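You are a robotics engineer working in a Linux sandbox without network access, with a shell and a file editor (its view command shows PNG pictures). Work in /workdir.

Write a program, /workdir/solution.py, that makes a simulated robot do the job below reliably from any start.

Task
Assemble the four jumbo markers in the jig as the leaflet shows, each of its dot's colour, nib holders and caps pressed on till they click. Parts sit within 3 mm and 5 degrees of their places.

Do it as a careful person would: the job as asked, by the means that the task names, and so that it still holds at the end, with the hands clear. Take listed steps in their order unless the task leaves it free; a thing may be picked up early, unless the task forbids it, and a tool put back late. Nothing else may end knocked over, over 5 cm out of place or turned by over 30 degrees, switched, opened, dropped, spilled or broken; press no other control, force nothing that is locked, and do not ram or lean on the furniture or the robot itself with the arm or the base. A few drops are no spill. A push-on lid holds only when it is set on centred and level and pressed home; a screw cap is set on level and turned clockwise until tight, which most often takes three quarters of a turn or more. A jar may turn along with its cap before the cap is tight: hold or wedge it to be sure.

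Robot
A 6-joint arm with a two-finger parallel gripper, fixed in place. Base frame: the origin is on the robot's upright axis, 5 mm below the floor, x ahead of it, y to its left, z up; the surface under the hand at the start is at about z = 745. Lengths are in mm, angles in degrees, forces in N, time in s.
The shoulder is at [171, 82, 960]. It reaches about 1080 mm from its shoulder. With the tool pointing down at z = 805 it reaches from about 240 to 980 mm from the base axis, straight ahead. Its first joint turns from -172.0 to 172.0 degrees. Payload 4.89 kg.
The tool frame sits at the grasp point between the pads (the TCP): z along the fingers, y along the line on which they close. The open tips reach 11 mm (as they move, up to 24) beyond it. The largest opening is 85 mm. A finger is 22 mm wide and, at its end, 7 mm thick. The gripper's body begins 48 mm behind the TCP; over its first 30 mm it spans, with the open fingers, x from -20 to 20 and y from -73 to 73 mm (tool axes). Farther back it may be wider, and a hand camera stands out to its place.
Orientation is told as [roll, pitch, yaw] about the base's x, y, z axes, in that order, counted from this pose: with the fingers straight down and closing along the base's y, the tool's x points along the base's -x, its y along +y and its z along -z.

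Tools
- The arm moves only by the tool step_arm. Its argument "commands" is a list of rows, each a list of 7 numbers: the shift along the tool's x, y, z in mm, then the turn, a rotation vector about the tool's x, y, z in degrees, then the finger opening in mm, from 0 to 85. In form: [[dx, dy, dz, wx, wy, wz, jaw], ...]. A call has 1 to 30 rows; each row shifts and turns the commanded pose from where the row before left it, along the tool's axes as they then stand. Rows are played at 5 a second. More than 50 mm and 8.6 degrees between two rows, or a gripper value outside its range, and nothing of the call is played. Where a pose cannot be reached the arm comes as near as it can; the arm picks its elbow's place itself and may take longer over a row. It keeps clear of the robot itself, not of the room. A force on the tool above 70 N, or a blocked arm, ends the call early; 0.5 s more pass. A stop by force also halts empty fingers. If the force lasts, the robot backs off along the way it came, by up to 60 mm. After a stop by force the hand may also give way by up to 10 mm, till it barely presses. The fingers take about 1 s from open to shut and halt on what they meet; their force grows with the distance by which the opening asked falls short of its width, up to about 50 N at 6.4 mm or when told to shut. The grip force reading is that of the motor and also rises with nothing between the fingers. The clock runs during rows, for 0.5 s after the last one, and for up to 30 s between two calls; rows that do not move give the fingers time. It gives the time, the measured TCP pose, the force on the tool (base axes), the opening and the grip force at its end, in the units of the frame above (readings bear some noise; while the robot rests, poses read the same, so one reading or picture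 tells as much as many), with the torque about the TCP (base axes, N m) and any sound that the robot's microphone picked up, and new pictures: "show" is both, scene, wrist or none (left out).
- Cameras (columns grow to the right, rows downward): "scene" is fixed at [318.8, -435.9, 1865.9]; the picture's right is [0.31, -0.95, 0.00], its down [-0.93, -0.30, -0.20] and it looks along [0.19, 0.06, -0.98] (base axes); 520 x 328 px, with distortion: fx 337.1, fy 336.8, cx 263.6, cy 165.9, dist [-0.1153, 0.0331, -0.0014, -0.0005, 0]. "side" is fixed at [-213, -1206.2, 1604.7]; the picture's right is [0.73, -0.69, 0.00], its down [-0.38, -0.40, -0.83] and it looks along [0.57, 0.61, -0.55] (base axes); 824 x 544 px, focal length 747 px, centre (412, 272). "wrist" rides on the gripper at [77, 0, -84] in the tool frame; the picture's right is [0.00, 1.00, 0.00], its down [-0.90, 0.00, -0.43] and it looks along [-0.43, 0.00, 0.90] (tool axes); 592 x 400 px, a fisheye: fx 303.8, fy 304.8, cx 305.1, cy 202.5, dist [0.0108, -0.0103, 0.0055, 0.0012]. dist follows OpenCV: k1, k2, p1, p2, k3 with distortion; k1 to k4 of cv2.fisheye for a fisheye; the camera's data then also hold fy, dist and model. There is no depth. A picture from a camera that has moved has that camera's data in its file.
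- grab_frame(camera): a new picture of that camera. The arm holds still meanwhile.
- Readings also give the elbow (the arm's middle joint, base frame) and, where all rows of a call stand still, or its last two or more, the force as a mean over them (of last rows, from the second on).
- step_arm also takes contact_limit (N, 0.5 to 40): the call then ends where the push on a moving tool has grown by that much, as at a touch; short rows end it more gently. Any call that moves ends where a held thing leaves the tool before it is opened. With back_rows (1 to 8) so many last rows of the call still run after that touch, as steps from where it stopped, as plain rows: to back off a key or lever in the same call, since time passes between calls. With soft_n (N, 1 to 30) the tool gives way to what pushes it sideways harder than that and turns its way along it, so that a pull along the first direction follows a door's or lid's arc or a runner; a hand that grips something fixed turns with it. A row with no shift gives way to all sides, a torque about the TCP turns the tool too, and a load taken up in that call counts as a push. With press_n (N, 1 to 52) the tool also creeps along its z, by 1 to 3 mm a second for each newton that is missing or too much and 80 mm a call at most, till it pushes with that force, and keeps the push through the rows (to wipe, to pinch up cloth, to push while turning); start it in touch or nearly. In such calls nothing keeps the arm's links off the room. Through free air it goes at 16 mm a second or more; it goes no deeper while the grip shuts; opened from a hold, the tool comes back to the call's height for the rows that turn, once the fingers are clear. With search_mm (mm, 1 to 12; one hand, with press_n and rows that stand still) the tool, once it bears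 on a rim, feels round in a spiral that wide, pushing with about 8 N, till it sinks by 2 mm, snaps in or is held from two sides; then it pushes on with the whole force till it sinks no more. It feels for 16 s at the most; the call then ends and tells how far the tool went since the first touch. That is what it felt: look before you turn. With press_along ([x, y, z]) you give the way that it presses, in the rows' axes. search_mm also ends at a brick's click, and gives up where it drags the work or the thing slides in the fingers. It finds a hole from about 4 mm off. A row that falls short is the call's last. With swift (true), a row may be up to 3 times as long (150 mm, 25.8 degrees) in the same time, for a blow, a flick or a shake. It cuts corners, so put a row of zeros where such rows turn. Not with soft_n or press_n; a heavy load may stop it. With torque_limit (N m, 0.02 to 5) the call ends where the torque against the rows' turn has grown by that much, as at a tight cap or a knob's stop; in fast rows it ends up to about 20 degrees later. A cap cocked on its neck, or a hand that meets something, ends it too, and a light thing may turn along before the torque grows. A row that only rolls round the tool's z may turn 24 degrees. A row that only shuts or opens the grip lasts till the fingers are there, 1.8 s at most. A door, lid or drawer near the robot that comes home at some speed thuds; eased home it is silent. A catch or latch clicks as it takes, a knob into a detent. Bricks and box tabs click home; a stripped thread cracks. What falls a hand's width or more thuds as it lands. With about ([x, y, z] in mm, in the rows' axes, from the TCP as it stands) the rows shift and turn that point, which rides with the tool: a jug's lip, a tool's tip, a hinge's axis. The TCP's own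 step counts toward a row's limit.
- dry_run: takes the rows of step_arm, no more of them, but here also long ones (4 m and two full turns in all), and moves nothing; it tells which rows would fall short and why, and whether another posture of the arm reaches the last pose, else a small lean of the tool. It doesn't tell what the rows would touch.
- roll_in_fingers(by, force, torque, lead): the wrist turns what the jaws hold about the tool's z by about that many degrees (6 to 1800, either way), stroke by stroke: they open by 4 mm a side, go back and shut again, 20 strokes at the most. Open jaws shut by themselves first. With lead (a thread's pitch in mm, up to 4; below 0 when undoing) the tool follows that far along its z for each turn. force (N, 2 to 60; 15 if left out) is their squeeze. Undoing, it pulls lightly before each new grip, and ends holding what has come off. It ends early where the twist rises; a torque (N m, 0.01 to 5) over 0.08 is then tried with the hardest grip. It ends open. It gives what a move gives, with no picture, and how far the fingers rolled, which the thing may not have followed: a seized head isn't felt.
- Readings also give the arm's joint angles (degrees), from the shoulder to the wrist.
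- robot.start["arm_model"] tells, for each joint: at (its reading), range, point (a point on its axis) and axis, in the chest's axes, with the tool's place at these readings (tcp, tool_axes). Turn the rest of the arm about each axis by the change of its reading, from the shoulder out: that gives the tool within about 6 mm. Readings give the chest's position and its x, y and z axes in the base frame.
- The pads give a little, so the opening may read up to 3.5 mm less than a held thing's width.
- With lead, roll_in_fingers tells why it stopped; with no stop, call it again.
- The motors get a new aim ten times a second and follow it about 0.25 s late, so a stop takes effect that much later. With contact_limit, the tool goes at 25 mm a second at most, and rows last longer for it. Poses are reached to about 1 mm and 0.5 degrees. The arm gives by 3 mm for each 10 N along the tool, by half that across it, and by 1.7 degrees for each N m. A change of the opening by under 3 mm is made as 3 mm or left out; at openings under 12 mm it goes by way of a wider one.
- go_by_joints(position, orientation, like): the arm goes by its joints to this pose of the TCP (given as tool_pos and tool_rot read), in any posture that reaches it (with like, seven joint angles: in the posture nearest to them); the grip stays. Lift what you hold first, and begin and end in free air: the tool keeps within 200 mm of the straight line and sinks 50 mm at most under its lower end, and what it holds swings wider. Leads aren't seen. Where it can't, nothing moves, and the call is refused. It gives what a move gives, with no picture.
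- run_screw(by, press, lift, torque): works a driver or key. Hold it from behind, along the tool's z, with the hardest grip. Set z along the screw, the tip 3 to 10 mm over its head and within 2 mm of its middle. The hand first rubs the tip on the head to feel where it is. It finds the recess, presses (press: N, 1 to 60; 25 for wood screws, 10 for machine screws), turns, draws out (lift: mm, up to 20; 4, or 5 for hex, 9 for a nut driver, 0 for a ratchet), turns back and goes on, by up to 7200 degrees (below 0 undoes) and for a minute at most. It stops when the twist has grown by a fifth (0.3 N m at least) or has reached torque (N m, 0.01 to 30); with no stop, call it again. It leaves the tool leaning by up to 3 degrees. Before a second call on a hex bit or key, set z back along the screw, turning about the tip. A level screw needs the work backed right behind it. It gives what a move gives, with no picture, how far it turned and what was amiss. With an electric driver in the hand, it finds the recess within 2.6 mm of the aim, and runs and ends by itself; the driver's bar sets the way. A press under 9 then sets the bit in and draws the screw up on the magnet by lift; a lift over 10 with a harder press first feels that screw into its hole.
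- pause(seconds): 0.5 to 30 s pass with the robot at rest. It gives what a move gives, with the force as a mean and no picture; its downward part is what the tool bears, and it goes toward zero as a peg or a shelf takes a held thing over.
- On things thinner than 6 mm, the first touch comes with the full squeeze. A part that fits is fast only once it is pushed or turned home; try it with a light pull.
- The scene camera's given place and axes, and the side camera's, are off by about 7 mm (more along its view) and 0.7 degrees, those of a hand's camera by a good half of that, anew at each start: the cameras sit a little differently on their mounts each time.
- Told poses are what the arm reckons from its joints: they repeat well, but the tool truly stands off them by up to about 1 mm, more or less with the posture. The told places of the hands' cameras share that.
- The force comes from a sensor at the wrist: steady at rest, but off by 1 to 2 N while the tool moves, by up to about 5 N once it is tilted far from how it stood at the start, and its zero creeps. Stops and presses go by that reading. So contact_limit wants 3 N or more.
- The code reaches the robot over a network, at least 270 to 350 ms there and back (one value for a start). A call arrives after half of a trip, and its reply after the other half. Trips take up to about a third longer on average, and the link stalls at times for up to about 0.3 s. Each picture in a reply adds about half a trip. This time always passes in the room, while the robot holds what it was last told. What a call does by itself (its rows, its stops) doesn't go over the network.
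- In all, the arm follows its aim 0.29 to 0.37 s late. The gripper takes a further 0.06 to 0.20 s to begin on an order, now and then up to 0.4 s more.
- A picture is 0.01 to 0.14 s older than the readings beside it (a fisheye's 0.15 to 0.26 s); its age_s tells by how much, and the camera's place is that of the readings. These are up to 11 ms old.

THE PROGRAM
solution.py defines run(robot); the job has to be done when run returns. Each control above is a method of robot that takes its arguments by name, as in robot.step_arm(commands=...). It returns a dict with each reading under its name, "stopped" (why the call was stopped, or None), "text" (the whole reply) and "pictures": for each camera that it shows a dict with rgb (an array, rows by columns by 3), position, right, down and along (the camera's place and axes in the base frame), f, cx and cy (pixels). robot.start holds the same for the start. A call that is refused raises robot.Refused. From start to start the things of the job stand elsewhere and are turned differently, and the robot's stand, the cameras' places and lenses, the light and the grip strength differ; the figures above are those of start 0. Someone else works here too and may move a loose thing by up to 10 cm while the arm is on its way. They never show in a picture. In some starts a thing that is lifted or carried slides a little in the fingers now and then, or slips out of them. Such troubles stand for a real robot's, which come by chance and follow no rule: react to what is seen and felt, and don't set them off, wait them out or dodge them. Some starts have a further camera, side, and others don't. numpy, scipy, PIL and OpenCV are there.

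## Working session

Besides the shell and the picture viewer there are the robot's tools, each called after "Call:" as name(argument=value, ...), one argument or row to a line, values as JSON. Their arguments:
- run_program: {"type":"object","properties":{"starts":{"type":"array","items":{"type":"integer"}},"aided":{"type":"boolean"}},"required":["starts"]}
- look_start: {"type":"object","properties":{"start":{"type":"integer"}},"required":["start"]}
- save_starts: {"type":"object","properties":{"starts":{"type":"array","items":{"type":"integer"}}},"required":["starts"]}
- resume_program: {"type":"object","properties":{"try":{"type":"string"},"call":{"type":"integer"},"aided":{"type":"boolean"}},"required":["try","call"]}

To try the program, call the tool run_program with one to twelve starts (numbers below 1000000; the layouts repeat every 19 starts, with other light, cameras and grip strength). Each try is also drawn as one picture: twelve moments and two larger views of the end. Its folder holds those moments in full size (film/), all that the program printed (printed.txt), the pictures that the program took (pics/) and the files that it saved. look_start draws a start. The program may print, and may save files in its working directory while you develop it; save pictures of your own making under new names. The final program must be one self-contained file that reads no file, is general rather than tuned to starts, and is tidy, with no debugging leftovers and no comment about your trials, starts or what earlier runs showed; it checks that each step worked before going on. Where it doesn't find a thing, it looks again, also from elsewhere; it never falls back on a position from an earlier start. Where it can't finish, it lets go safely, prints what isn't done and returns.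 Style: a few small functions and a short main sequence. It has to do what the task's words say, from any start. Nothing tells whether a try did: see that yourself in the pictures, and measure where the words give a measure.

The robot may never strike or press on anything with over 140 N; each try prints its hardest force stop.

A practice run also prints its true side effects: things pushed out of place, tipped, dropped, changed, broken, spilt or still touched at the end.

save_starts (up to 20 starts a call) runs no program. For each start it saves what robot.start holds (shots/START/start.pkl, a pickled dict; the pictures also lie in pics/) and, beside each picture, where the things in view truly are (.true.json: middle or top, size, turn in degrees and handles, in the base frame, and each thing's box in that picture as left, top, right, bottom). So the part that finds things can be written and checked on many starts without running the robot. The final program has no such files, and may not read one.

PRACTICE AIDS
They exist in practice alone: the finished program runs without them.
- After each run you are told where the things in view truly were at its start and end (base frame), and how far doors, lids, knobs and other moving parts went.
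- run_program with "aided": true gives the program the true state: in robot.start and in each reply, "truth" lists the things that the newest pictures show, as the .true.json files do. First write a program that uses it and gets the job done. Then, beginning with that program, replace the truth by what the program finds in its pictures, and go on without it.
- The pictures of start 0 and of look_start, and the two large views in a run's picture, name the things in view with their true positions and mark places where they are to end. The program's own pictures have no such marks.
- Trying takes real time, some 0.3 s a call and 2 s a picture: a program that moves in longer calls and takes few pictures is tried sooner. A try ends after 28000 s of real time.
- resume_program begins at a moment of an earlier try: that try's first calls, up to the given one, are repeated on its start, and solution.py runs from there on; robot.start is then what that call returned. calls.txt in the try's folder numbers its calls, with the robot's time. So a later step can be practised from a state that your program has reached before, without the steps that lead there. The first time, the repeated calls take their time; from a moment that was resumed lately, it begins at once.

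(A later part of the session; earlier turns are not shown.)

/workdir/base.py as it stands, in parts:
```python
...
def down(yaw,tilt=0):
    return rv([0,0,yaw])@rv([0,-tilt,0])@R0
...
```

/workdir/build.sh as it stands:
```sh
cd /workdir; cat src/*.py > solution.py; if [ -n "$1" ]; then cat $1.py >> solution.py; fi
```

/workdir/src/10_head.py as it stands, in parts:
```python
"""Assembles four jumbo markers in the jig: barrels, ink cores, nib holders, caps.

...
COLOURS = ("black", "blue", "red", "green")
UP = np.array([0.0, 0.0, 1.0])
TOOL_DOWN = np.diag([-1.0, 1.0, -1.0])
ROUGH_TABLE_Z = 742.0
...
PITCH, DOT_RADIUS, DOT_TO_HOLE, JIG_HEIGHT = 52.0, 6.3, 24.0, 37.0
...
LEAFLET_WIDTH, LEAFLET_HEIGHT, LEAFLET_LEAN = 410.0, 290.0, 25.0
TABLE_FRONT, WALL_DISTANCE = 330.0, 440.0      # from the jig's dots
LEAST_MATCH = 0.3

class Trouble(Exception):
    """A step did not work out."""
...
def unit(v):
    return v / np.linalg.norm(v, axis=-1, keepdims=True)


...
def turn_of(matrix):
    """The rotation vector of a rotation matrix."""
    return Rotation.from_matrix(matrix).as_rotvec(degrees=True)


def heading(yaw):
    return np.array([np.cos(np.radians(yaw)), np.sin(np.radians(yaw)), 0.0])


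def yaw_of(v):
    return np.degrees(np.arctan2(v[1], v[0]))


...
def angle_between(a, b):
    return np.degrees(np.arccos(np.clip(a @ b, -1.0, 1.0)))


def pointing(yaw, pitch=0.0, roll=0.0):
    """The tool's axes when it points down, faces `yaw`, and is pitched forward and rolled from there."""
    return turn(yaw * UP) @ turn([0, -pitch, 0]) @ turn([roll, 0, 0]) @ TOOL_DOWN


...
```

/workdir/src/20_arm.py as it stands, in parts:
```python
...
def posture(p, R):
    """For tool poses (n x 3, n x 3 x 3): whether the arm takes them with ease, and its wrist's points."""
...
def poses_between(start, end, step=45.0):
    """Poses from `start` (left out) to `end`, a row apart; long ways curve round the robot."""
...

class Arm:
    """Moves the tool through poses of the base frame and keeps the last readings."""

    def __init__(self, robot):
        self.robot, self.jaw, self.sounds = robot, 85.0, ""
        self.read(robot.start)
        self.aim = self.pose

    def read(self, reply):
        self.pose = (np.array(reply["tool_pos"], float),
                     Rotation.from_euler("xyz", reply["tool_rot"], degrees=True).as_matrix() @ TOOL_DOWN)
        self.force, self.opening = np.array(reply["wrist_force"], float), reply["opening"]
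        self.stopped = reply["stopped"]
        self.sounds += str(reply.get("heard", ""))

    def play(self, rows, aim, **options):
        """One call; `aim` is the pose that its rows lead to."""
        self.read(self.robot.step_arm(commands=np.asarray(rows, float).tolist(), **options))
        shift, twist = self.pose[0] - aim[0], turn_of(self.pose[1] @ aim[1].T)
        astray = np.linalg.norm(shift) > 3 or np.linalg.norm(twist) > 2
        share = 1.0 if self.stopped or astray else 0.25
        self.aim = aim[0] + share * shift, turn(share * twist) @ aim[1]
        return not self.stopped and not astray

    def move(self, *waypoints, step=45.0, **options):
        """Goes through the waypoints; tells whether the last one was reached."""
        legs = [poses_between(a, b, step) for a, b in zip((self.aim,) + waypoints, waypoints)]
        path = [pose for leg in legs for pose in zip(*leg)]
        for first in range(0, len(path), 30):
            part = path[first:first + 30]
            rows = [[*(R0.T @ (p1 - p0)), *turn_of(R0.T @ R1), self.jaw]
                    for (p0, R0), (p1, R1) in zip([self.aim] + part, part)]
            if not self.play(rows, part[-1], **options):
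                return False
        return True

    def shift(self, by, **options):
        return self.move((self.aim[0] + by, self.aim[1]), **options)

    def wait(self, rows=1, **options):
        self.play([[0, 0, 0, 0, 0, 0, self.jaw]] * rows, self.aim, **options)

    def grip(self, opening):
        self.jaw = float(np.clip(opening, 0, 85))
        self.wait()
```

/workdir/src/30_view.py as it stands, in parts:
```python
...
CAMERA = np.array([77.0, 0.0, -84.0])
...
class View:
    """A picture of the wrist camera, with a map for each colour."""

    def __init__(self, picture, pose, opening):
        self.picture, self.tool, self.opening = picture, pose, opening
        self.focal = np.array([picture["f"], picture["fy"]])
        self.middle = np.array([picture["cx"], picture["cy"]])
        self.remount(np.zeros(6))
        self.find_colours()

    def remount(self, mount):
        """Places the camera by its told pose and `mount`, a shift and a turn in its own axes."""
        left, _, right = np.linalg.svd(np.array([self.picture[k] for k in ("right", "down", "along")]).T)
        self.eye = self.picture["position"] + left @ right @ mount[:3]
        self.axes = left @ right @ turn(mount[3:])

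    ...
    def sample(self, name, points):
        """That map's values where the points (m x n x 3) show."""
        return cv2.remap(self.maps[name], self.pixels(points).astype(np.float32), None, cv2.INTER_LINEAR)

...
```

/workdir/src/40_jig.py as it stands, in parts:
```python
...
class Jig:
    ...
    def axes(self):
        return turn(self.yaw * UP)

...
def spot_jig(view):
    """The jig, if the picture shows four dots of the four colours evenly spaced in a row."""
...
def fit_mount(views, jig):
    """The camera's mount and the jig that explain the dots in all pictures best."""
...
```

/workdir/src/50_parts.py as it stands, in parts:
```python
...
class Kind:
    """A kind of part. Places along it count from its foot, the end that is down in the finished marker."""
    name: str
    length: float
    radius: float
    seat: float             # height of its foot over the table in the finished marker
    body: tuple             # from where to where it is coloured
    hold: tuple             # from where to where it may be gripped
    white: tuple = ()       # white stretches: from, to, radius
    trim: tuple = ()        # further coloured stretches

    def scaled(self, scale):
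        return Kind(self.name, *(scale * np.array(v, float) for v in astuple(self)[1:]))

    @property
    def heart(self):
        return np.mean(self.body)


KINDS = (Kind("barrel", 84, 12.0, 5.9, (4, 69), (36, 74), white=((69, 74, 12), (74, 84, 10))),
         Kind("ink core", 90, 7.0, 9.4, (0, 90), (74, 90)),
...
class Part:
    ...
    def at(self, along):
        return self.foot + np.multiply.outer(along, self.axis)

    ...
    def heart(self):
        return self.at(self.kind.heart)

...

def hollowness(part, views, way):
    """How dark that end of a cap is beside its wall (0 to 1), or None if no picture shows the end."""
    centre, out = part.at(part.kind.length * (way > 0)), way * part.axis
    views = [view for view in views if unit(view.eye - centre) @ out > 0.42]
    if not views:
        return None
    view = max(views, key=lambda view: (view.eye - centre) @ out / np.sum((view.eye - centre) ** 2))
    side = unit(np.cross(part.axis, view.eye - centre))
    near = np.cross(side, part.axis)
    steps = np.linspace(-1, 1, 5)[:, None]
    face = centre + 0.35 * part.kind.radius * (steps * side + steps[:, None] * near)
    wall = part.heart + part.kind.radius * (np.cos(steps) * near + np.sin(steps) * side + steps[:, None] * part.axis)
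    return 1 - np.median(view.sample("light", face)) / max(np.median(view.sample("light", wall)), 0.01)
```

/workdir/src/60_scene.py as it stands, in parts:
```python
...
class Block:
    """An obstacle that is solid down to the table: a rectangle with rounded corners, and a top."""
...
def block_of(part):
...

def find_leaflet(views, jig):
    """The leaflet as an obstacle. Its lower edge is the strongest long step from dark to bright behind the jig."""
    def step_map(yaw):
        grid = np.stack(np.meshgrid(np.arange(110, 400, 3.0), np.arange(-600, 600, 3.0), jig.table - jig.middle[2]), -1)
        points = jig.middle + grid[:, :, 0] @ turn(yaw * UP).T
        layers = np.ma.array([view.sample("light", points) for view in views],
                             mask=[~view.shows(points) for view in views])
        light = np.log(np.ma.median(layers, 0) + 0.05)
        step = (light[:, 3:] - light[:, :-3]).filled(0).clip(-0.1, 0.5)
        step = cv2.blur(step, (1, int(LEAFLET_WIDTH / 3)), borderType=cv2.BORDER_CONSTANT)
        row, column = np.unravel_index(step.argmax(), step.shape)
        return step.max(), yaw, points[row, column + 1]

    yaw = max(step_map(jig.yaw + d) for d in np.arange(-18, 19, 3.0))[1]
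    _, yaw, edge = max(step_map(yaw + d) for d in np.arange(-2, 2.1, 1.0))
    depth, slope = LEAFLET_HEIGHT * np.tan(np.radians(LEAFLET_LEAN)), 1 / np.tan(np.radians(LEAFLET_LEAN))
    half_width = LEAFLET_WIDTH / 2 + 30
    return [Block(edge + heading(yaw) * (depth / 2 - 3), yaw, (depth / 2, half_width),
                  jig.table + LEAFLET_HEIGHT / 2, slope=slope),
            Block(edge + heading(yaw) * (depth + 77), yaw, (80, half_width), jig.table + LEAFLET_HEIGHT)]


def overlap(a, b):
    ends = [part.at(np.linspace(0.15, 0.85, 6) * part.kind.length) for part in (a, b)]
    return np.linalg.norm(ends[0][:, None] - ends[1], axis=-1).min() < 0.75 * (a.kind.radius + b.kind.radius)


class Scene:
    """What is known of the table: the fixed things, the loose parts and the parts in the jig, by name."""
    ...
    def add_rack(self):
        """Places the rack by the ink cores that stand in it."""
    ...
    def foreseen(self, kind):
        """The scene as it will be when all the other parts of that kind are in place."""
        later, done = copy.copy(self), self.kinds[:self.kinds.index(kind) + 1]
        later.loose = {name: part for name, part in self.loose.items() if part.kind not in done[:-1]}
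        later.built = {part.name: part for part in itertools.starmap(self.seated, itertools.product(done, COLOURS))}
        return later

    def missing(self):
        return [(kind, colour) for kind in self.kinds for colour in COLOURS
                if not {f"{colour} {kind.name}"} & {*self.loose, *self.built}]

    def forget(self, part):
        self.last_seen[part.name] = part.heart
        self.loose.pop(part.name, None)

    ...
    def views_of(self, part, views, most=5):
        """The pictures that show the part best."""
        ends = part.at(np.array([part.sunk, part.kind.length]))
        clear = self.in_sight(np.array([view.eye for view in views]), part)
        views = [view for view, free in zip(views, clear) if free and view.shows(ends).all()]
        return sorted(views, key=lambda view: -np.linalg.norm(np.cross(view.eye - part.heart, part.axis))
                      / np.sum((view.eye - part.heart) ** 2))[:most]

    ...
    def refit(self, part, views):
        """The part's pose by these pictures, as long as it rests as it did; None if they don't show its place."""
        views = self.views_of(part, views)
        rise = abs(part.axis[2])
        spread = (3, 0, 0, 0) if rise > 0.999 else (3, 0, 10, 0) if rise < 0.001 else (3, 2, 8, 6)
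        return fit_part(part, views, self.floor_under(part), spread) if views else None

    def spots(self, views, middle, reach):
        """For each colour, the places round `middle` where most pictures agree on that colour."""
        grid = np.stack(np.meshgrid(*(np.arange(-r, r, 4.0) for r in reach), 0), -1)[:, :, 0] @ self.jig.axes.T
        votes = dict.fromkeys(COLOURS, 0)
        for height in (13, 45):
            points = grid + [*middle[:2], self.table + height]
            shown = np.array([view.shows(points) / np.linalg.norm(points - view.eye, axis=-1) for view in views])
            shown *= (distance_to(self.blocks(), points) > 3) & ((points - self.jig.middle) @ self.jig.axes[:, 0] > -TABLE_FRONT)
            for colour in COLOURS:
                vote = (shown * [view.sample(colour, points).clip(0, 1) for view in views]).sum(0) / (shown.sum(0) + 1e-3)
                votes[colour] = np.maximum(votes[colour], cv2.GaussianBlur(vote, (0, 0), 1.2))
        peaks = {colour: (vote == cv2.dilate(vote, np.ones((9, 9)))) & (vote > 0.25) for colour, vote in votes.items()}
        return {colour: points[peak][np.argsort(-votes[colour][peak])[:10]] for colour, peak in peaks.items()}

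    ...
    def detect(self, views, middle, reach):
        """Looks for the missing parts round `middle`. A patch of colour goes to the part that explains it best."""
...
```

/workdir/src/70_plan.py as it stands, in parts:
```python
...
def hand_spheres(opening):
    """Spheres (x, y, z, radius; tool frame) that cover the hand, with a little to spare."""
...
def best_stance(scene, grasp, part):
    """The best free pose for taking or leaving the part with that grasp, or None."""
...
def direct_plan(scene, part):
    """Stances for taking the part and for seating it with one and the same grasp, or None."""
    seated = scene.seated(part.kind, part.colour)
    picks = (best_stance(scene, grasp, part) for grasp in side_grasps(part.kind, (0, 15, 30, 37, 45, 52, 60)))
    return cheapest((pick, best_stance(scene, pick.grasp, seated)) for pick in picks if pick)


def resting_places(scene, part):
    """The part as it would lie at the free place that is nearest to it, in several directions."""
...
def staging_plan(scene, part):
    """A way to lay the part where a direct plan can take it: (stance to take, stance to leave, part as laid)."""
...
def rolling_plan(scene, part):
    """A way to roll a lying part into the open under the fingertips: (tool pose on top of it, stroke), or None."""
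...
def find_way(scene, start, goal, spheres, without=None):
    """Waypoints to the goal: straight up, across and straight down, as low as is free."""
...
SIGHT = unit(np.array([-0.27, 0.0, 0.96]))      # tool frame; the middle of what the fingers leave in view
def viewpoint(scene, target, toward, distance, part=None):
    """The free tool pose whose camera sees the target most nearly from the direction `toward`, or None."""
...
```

```bash
cd /workdir && python - <<'E'
s=open('src/20_arm.py').read()
a=s.index('class Arm:')
s=s[:a]+'''class Arm:
    """Moves the tool through poses of the base frame and keeps the last readings."""

    def __init__(self, robot):
        self.robot, self.jaw, self.sounds = robot, 85.0, ""
        self.read(robot.start)
        self.aim = self.pose

    def read(self, reply):
        self.pose = (np.array(reply["tool_pos"], float),
                     Rotation.from_euler("xyz", reply["tool_rot"], degrees=True).as_matrix() @ TOOL_DOWN)
        self.opening, self.stopped, self.pictures = reply["opening"], reply["stopped"], reply["pictures"]
        self.sounds += str(reply.get("heard", ""))

    def play(self, rows, aim, **options):
        """One call; `aim` is the pose that its rows lead to. Tells whether the tool got there."""
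        self.read(self.robot.step_arm(commands=np.asarray(rows, float).tolist(), **options))
        astray = np.linalg.norm(self.pose[0] - aim[0]) > 6 or np.linalg.norm(turn_of(self.pose[1] @ aim[1].T)) > 3
        self.aim = self.pose if self.stopped or astray else aim
        return not self.stopped and not astray

    def move(self, *waypoints, step=45.0, **options):
        """Goes through the waypoints, with a short rest at each; tells whether the last one was reached."""
        path = []
        for start, end in zip((self.aim,) + waypoints, waypoints):
            path += [start] * bool(path) + list(zip(*poses_between(start, end, step)))
        for first in range(0, len(path), 30):
            part = path[first:first + 30]
            rows = [[*(R0.T @ (p1 - p0)), *turn_of(R0.T @ R1), self.jaw]
                    for (p0, R0), (p1, R1) in zip([self.aim] + part, part)]
            if not self.play(rows, part[-1], **options):
                return False
        return True

    def shift(self, by, **options):
        return self.move((self.aim[0] + by, self.aim[1]), **options)

    def wait(self, rows=1, **options):
        self.play([[0, 0, 0, 0, 0, 0, self.jaw]] * rows, self.aim, **options)

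    def settle(self, rows=1, **options):
        """Stands still, and counts further moves from where the tool has come to rest."""
        self.wait(rows, **options)
        self.aim = self.pose

    def grip(self, opening):
        self.jaw = float(np.clip(opening, 0, 85))
        self.wait()

    def press(self, force, rows, **options):
        """Pushes straight down."""
        self.settle(rows, press_n=force, press_along=(-UP @ self.aim[1]).tolist(), **options)
'''
open('src/20_arm.py','w').write(s)
s=open('src/30_view.py').read()
s=s.replace('''    def __init__(self, picture, pose, opening):''','''    def __init__(self, picture, pose, opening, mount=np.zeros(6)):''').replace("self.remount(np.zeros(6))","self.remount(mount)")
open('src/30_view.py','w').write(s)
s=open('src/50_parts.py').read()
s=s.replace('''    @property
    def name(self):
        return f"{self.colour} {self.kind.name}"''','''    @property
    def name(self):
        return f"{self.colour} {self.kind.name}"

    def reversed(self):
        return replace(self, foot=self.at(self.kind.length), axis=-self.axis)''')
a=s.index('def hollowness')
s=s[:a]+'''def hollowness(cap, views):
    """How much darker the cap's foot is than its wall, from 0 to 1; None if no picture looks at the foot."""
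    views = [view for view in views if unit(cap.foot - view.eye) @ cap.axis > 0.4]
    if not views:
        return None
    view = max(views, key=lambda view: unit(cap.foot - view.eye) @ cap.axis)
    side = unit(np.cross(cap.axis, view.eye - cap.foot))
    near, steps = np.cross(side, cap.axis), np.linspace(-1, 1, 5)[:, None]
    face = cap.foot + 0.35 * cap.kind.radius * (steps * side + steps[:, None] * near)
    wall = cap.heart + cap.kind.radius * (np.cos(steps) * near + np.sin(steps) * side + steps[:, None] * cap.axis)
    return 1 - np.median(view.sample("light", face)) / max(np.median(view.sample("light", wall)), 0.01)


def right_way_round(cap, views):
    """The cap with its foot at the end that looks open."""
    ways = cap, cap.reversed()
    darks = [hollowness(way, views) for way in ways]
    if darks == [None, None]:
        raise Trouble(f"neither end of the {cap.name} could be seen")
    return ways[np.argmax([0.48 if dark is None else dark for dark in darks])]
'''
open('src/50_parts.py','w').write(s)
E
cat > src/80_work.py <<'E'


# ---------------------------------------------------------------- looking

class Eyes:
    """Takes the wrist camera round and keeps the scene up to date."""

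    def __init__(self, arm):
        self.arm, self.mount, self.scene = arm, np.zeros(6), None

    def picture(self):
        self.arm.settle(show="wrist")
        return View(self.arm.pictures["wrist"], self.arm.pose, self.arm.opening, self.mount)

    def look(self, target, toward, distance, part=None):
        """A list with the picture of the target, or an empty one if the camera can't get there."""
        pose = viewpoint(self.scene, target, toward, distance, part)
        if pose is None:
            return []
        travel(self.arm, self.scene, pose, 85)
        return [self.picture()]

    def find_jig(self):
        for reach, bearing in itertools.product((560, 680), (-20, 20, -60, 60)):
            self.arm.move((reach * heading(bearing) + UP * (ROUGH_TABLE_Z + 300), pointing(bearing, 15)))
            if jig := spot_jig(self.picture()):
                return jig
        raise Trouble("the jig wasn't found")

    def calibrate(self, jig):
        """Looks at the jig's dots from all sides to learn the camera's mount; gives the pictures."""
        views = []
        for yaw, pitch, roll, distance in ((0, 0, 0, 300), (90, 0, 0, 260), (0, 0, 25, 270), (0, 25, 0, 300),
                                           (0, 0, -25, 270), (-90, 0, 0, 260), (0, -20, 0, 260), (0, 0, 0, 230)):
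            R = pointing(jig.yaw + yaw, pitch, roll)
            p = jig.middle - R @ (CAMERA + distance * SIGHT)
            if posture(p[None], R[None])[0][0] and self.arm.move((p, R)):
                views.append(self.picture())
        self.mount, jig = fit_mount(views, jig)
        self.scene = Scene(jig)
        return views

    def survey(self, aside=0.0):
        """Pictures of the whole table, from high up."""
        jig, views = self.scene.jig, []
        for ahead, left in [(-80, u) for u in (0, 260, 520)] + [(200, u) for u in (480, 240, 0, -240, -480)] + [(-80, -520), (-80, -260)]:
            target = jig.middle + jig.axes @ [ahead, left + aside, -JIG_HEIGHT]
            views += self.look(target, UP - unit(target * [1, 1, 0]) * (0.6 if ahead > 0 else 0.15), 420)
        return views

    def explore(self):
        """Finds the jig, the leaflet, the parts and the rack."""
        views = self.calibrate(self.find_jig())
        scene, jig = self.scene, self.scene.jig
        wall = scene.tall[:]
        scene.tall += [Block(jig.middle, 0, (2000, 2000), scene.table + 100),
                       *leaflet_blocks(jig, jig.middle + 200 * heading(jig.yaw), jig.yaw, 500)]
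        self.arm.shift(120 * UP)
        views += self.survey()
        scene.tall = wall + find_leaflet(views, jig)
        scene.detect(views, jig.middle, WHOLE_TABLE)
        scene.add_rack()

    def search(self, name):
        """Looks for a part that isn't where it was: first round its last place, then everywhere."""
        scene = self.scene
        if name in scene.last_seen:
            middle = np.r_[scene.last_seen.pop(name)[:2], scene.table]
            views = [view for turned in (0, 100, -100)
                     for view in self.look(middle, UP - 0.55 * heading(yaw_of(middle) + turned), 360)]
            if views:
                scene.refresh(views, keep_poses=True)
                scene.detect(views, middle, (200, 200))
        for aside in (0, 90):
            if name not in scene.loose:
                views = self.survey(aside)
                scene.refresh(views, keep_poses=True)
                scene.detect(views, scene.jig.middle, WHOLE_TABLE)
        if name not in scene.loose:
            raise Trouble(f"the {name} can't be found")

    def inspect(self, name):
        """The loose part as two close pictures show it, and those pictures."""
        scene = self.scene
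        for _ in range(3):
            for lost in {name, *scene.last_seen} - {*scene.loose, *scene.built}:
                self.search(lost)
            part = scene.loose[name]
            ways = [-heading(yaw_of(part.foot) + turned) for turned in (50, -50)] if part.upright else [part.axis, -part.axis]
            views = [view for way in ways for view in self.look(part.heart, UP + 0.75 * way, 235, part)]
            scene.refresh(views)
            if name in scene.loose and views:
                part = scene.loose[name]
                if part.kind.name == "cap":
                    part = scene.loose[name] = right_way_round(part, scene.views_of(part, views))
                return part, views
        raise Trouble(f"the {name} can't be seen from near")


# ---------------------------------------------------------------- handling

def travel(arm, scene, goal, opening=None, load=np.zeros((0, 4)), without=None):
    """Goes to the goal by a free way, and sets the fingers to `opening` once they are in the open."""
    spheres = np.r_[hand_spheres(arm.opening), hand_spheres(arm.opening if opening is None else opening), load]
    way = find_way(scene, arm.aim, goal, spheres, without)
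    if opening not in (None, arm.jaw) and arm.move(way[0]):
        arm.jaw, way = opening, way[1:] or way
    if not arm.move(*way):
        raise Trouble(f"a move was cut short ({arm.stopped})")


def lowest_tip(pose, opening):
    return (pose[0] + hand_spheres(opening)[:, :3] @ pose[1].T)[:, 2].min()


class Hand:
    """Takes, lays down and fits the parts."""

    def __init__(self, arm, eyes):
        self.arm, self.eyes, self.scene, self.held = arm, eyes, eyes.scene, None

    def carry(self, goal):
        part, grasp = self.held
        travel(self.arm, self.scene, goal, load=grasp.spheres(part.kind))
        if abs(self.arm.opening - grasp.width) > 4:
            raise Trouble(f"the {part.name} slipped out")

    def take(self, part, stance, views):
        arm, scene = self.arm, self.scene
        p, R = stance.pose(part)
        travel(arm, scene, (p + UP * (block_of(part).top + 14 - lowest_tip((p, R), stance.opening)), R), stance.opening)
        view = self.eyes.picture()
        now = scene.refit(part, [view])
        if now and (now.match < 0.45 * part.match or np.linalg.norm(now.heart - part.heart) > 4):
            raise Trouble(f"the {part.name} isn't where it was")
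        part = scene.refit(part, views + [view])
        p, R = stance.pose(part)
        arm.move((np.r_[p[:2], arm.aim[0][2]], R))
        if not arm.move((p, R), contact_limit=8) and arm.pose[0][2] > p[2] + 2:
            raise Trouble(f"the fingers met something on their way to the {part.name}")
        arm.grip(0)
        if abs(arm.opening - stance.grasp.width) > 3.5:
            arm.grip(stance.opening)
            raise Trouble(f"the fingers didn't close on the {part.name}")
        self.held = part, stance.grasp
        scene.forget(part)
        arm.shift(UP * (part.sunk + 15), step=10)

    def release(self, opening, top):
        """Opens the fingers and draws them up over `top`."""
        self.arm.grip(opening)
        self.held = None
        self.arm.shift(UP * max(top + 15 - lowest_tip(self.arm.aim, opening), 10), step=20)

    def lay(self, laid, stance):
        p, R = stance.pose(laid)
        self.carry((p + 12 * UP, R))
        self.arm.move((p - UP, R), contact_limit=4)
        self.release(stance.opening, block_of(laid).top)
        self.scene.loose[laid.name] = laid

    def roll(self, part, pose, stroke):
        """Rolls the part a little way under the closed fingertips."""
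        arm = self.arm
        travel(arm, self.scene, (pose[0] + 20 * UP, pose[1]), 0)
        arm.settle()
        arm.move((pose[0] - 4 * UP, pose[1]), contact_limit=4)
        if abs(arm.pose[0][2] - pose[0][2]) < 3.5:
            arm.press(5, 4)
            arm.shift(stroke, step=3, press_n=5)
            self.scene.loose[part.name] = replace(part, foot=part.foot + stroke / 2)
        arm.settle()
        arm.shift(30 * UP, step=10)

    def bring_within_reach(self, name, foresee=False):
        """Moves the part into the open until one grasp can take and seat it; gives part, plan and pictures."""
        for _ in range(6):
            part, views = self.eyes.inspect(name)
            if plan := direct_plan(self.scene.foreseen(part.kind) if foresee else self.scene, part):
                return part, plan, views
            if staging := staging_plan(self.scene, part):
                self.take(part, staging[0], views)
                self.lay(staging[2], staging[1])
            elif rolling := rolling_plan(self.scene, part):
                self.roll(part, *rolling)
            else:
                break
        raise Trouble(f"the {name} lies where it can't be gripped")

    def insert(self, seated, pose):
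        """Lowers the held part onto its marker, feeling for the way in if it bears on a rim."""
        arm, kind = self.arm, seated.kind
        top = max([self.scene.jig.middle[2]] + [block_of(part).top for part in self.scene.built.values() if part.colour == seated.colour])
        p, R = pose
        self.carry((p + UP * (top - seated.foot[2] + 12), R))
        self.eyes.picture()
        arm.move((p + UP * (top - seated.foot[2] + 5), R))
        depth = p[2] + (max(0, top + 2 - lowest_tip(pose, arm.opening)) if kind.name == "ink core" else -0.5)
        slack = {"nib holder": 11.5}.get(kind.name, 3)
        for feel in (False, False, True, False, True):
            if feel:
                arm.press(10, 5, search_mm=5)
            else:
                arm.shift(UP * (depth - arm.aim[0][2]), contact_limit=7)
            if arm.pose[0][2] < depth + slack:
                return top
        raise Trouble(f"the {seated.name} doesn't go in")

    def click(self):
        """Presses the held part down until it clicks."""
        for force in (20, 36, 52):
            if "snap" not in self.arm.sounds:
                self.arm.press(force, 8)
        self.arm.press(2, 5)
        return "snap" in self.arm.sounds

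    def fit(self, kind, colour):
        """Takes the part from the table and puts it in its place."""
        seated = self.scene.seated(kind, colour)
        part, (pick, place), views = self.bring_within_reach(seated.name)
        self.take(part, pick, views)
        self.arm.sounds = ""
        self.insert(seated, place.pose(seated))
        clicked = kind.name in ("barrel", "ink core") or self.click()
        self.release(place.opening, block_of(seated).top)
        self.scene.built[seated.name] = seated
        self.eyes.picture()
        if not clicked:
            raise Trouble(f"the {seated.name} didn't click")

    def recover(self):
        """After trouble: makes sure that the hand is empty and in the open."""
        arm = self.arm
        if self.held and arm.opening < 5:
            self.scene.last_seen[self.held[0].name], self.held = arm.pose[0], None
        arm.settle()
        if self.held:
            part, grasp = self.held
            arm.shift(UP * 100)
            for laid in resting_places(self.scene, part):
                if stance := best_stance(self.scene, grasp, laid):
                    return self.lay(laid, stance)


# ---------------------------------------------------------------- the job

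def attempt(hand, action, *arguments):
    """Tells whether the action worked; if not, says why and leaves the hand ready."""
    try:
        action(*arguments)
        return True
    except Trouble as trouble:
        print(trouble)
        hand.recover()
        return False


def clear_awkward_parts(hand):
    """Moves nib holders and caps into the open that couldn't be taken once the markers stand in the jig."""
    scene = hand.scene
    for part in list(scene.loose.values()):
        if part.kind in scene.kinds[2:]:
            ways = [part, part.reversed()] if part.kind.name == "cap" else [part]
            if not all(direct_plan(scene.foreseen(part.kind), way) for way in ways):
                attempt(hand, hand.bring_within_reach, part.name, True)


def do_step(hand, kind):
    """Fits the four parts of one kind, the easiest first."""
    scene, failures = hand.scene, dict.fromkeys(COLOURS, 0)

    def difficulty(colour):
        part = scene.loose.get(f"{colour} {kind.name}")
        plan = part and direct_plan(scene, part)
        return failures[colour], plan[0].cost if plan else 100

    while todo := [colour for colour in COLOURS if f"{colour} {kind.name}" not in scene.built and failures[colour] < 4]:
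        colour = min(todo, key=difficulty)
        failures[colour] += not attempt(hand, hand.fit, kind, colour)


def run(robot):
    arm = Arm(robot)
    eyes = Eyes(arm)
    eyes.explore()
    hand = Hand(arm, eyes)
    for kind in eyes.scene.kinds:
        if kind in eyes.scene.kinds[:2]:
            clear_awkward_parts(hand)
        do_step(hand, kind)
    travel(arm, eyes.scene, (480 * heading(yaw_of(arm.aim[0])) + UP * (eyes.scene.table + 300), pointing(yaw_of(arm.aim[0]))), 85)
E
python - <<'E'
s=open('/workdir/src/60_scene.py').read()
a=s.index("    depth, slope = LEAFLET_HEIGHT"); b=s.index("def overlap")
s=s[:a]+'''    return leaflet_blocks(jig, edge, yaw, LEAFLET_WIDTH / 2 + 30)


'''+s[b:]
s=s.replace('''def find_leaflet(''','''def leaflet_blocks(jig, edge, yaw, half_width):
    """The leaning face of the leaflet, by the middle of its lower edge, and the room behind it."""
    slope = 1 / np.tan(np.radians(LEAFLET_LEAN))
    depth = LEAFLET_HEIGHT / slope
    return [Block(edge + heading(yaw) * (depth / 2 - 3), yaw, (depth / 2, half_width), jig.table + LEAFLET_HEIGHT / 2, slope=slope),
            Block(edge + heading(yaw) * (depth + 77), yaw, (80, half_width), jig.table + LEAFLET_HEIGHT)]


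def find_leaflet(''')
s=s.replace('''    def spots(self''','''    def refresh(self, views, keep_poses=False):
        """Fits the loose parts that the pictures show anew, and forgets those that are gone."""
        for part in list(self.loose.values()):
            near = [view for view in views if keep_poses or np.linalg.norm(view.eye - part.heart) < 340]
            now = near and self.refit(part, near)
            if now and now.match < 0.4 * part.match:
                self.forget(part)
            elif now and not keep_poses and len(self.views_of(part, near)) == len(views):
                self.loose[part.name] = now

    def spots(self''')
open('/workdir/src/60_scene.py','w').write(s)
s=open('/workdir/src/10_head.py').read()
s=s.replace("LEAST_MATCH = 0.3","WHOLE_TABLE = (400, 660)                        # ahead of and beside the jig\nLEAST_MATCH = 0.3")
open('/workdir/src/10_head.py','w').write(s)
E
cat > dev.py <<'E'


# ======== dev hooks
import sys, pickle, time, traceback, functools
_run = run
class Spy:
    def __init__(s, robot): s.r=robot; s.start=robot.start; s.n=0; s.truth=robot.start.get('truth',[]); s.Refused=robot.Refused; s.npic=0; s.clock=0
    def __getattr__(s, name):
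        def call(**k):
            rep=getattr(s.r,name)(**k); s.n+=1; s.clock=rep['clock']; s.last=rep
            if rep['pictures']: s.truth=rep.get('truth',[]); s.npic+=1
            o={a:b for a,b in k.items() if a not in('commands','press_along')}
            if (o and 'show' not in o) or rep['stopped'] or rep.get('heard') or VERBOSE:
                print('    #%d t%.0f'%(s.n,rep['clock']),len(k.get('commands',[])),o,'pos',rep['tool_pos'],'F',rep['wrist_force'],'op',rep['opening'],rep['stopped'] or '',rep.get('heard',''),rep.get('the tool went since the first touch',''))
            return rep
        return call
VERBOSE=False; SPY=None; KEEP=[]
def near_truth(part):
    L=[t for t in SPY.truth if t['name'].split()[-1]==part.kind.name.split()[-1]]
    m=part.at(part.kind.length/2)
    if not L: return None
    t=min(L,key=lambda t:np.linalg.norm(t['centre']-m)); return 'err %s tilt %s yaw %s'%((t['centre']-m).round(1),t['tilt'],t['yaw'])
def desc(p): return '%s m%.2f at %s ax %s %s'%(p.name,p.match,p.at(p.kind.length/2).round(1),p.axis.round(2),near_truth(p))
def hook(cls,name,before=None,after=None):
    f=getattr(cls,name)
    def g(*a,**k):
        if before: before(*a,**k)
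        r=f(*a,**k)
        if after: after(r,*a,**k)
        return r
    setattr(cls,name,g)
def held_now(h):
    part,g=h.held; p,R=h.arm.pose; return replace(part,foot=p+R@g.foot,axis=R@g.axes[:,2])
def after_pic(v,e):
    st=traceback.extract_stack()[-3].name
    tag=st if st!='look' else traceback.extract_stack()[-4].name
    h=HAND[0] if HAND else None
    KEEP.append(dict(tag=tag,n=SPY.n,pic=v.picture,pose=v.tool,op=v.opening,truth=SPY.truth,held=h and h.held and (h.held[0].name,h.held[1].foot,h.held[1].axes),cur=CUR[0]))
    if h and h.held: print('   #%d in hand:'%SPY.n,desc(held_now(h)),'op',h.arm.opening)
HAND=[]; CUR=[None]
hook(Eyes,'picture',after=after_pic)
hook(Hand,'__init__',after=lambda r,h,*a:HAND.append(h))
hook(Eyes,'explore',after=lambda r,e:print('#%d t%.0f'%(SPY.n,SPY.clock),e.scene.jig,e.scene.table,'mount',e.mount.round(1),'missing',[(k.name,c) for k,c in e.scene.missing()],'\n matches',{n:round(float(p.match),2) for n,p in e.scene.loose.items()}))
hook(Eyes,'inspect',before=lambda e,n:CUR.__setitem__(0,n),after=lambda r,e,n:print('  #%d inspect'%SPY.n,desc(r[0]),len(r[1]),[None if d is None else round(float(d),2) for d in (hollowness(w,e.scene.views_of(w,r[1])) for w in (r[0],r[0].reversed()))] if r[0].kind.name=='cap' else ''))
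hook(Eyes,'search',before=lambda e,n:print('  #%d SEARCH'%SPY.n,n))
hook(Scene,'forget',before=lambda s,p:print('   FORGET',p.name) if traceback.extract_stack()[-3].name=='refresh' else 0)
hook(Scene,'refit',after=lambda r,s,p,v:print('   hover',len(v),r and desc(r)) if traceback.extract_stack()[-3].name=='take' else 0)
hook(Hand,'take',before=lambda h,p,st,v:print('  #%d take'%SPY.n,p.name,'slant',round(angle_between(st.grasp.axes[:,2],-UP)),'w %.1f open %.1f cost %.0f'%(st.grasp.width,st.opening,st.cost)),after=lambda r,h,*a:print('   held',h.arm.opening))
hook(Hand,'lay',before=lambda h,p,st:print('  #%d lay'%SPY.n,p.name,p.heart.round()))
hook(Hand,'roll',before=lambda h,p,po,st:print('  #%d roll'%SPY.n,p.name,st.round()))
hook(Hand,'insert',before=lambda h,s,po:print('  #%d insert'%SPY.n,s.name,po[0].round(1)))
hook(Hand,'fit',before=lambda h,k,c:print('#%d t%.0f FIT'%(SPY.n,SPY.clock),c,k.name),after=lambda r,h,k,c:print('  done',desc(h.scene.built[f'{c} {k.name}'])))
_attempt=attempt
def run(robot):
    global SPY
    sys.stdout=open('log.txt','w',buffering=1); SPY=Spy(robot); t0=time.time()
    try: _run(SPY)
    except Exception: traceback.print_exc(file=sys.stdout); traceback.print_exc(limit=-2,file=sys.__stdout__)
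    print('END calls',SPY.n,'pics',SPY.npic,'clock',SPY.clock,'real %.0f cpu %.0f'%(time.time()-t0,time.process_time()))
    for d in KEEP: d['pic']=dict(d['pic'],rgb=cv2.imencode('.png',d['pic']['rgb'])[1])
    if HAND: j=HAND[0].scene.jig; pickle.dump((KEEP,HAND[0].eyes.mount,(j.middle,j.yaw,j.scale,j.order)),open('data.pkl','wb'))
E
./build.sh dev && python -c "import solution"; df -h . | tail -1
```

```text
/dev/vda        252G  1.8G   80G   3% /
```

Call:
run_program(
  starts=[0],
  aided=true,
)

```text
start 0: the program ran to its end; ended at 1584 s after 596 calls; force stops 0; side effects: none; picture: runs/011_start0/film.png
truly, at the start (base frame, mm): marker barrel middle [547.0, -111.0, 788.0], turned -58.0 degrees; ink core middle [604.0, 15.0, 796.0], turned -94.0 degrees; marker barrel middle [745.0, 65.0, 788.0], turned -145.0 degrees; ink core middle [598.0, -90.0, 796.0], turned -94.0 degrees; marker barrel middle [734.0, -346.0, 788.0], turned -70.0 degrees; ink core middle [608.0, 68.0, 796.0], turned -94.0 degrees; marker barrel middle [722.0, -91.0, 788.0], turned 163.0 degrees; ink core middle [601.0, -37.0, 796.0], turned -94.0 degrees; nib holder middle [768.0, -711.0, 757.0], turned 48.0 degrees; jumbo cap middle [437.0, -457.0, 757.0], turned -101.0 degrees; nib holder middle [531.0, -418.0, 757.0], turned -115.0 degrees; jumbo cap middle [427.0, -592.0, 757.0], turned 20.0 degrees; nib holder middle [683.0, -600.0, 757.0], turned -121.0 degrees; jumbo cap middle [624.0, -788.0, 757.0], turned 158.0 degrees; nib holder middle [492.0, -318.0, 757.0], turned -107.0 degrees; jumbo cap middle [439.0, -340.0, 757.0], turned -3.0 degrees
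truly, at the end (base frame, mm): marker barrel middle [601.0, -247.0, 793.0], turned -67.0 degrees; ink core middle [602.0, -247.0, 800.0], turned -113.0 degrees; marker barrel middle [598.0, -299.0, 793.0], turned -151.0 degrees; ink core middle [598.0, -300.0, 800.0], turned -63.0 degrees; marker barrel middle [594.0, -353.0, 793.0], turned -90.0 degrees; ink core middle [594.0, -353.0, 800.0], turned -133.0 degrees; marker barrel middle [590.0, -406.0, 793.0], turned 142.0 degrees; ink core middle [590.0, -405.0, 800.0], turned -120.0 degrees; nib holder middle [610.0, -253.0, 856.0], turned -99.0 degrees; jumbo cap middle [441.0, -455.0, 757.0], turned -134.0 degrees; nib holder middle [601.0, -311.0, 856.0], turned -180.0 degrees; jumbo cap middle [358.0, -531.0, 757.0], turned 32.0 degrees; nib holder middle [594.0, -353.0, 852.0], turned 162.0 degrees; jumbo cap middle [594.0, -353.0, 868.0], turned 160.0 degrees; nib holder middle [591.0, -405.0, 852.0], turned 160.0 degrees; jumbo cap middle [591.0, -405.0, 868.0], turned 162.0 degrees
```

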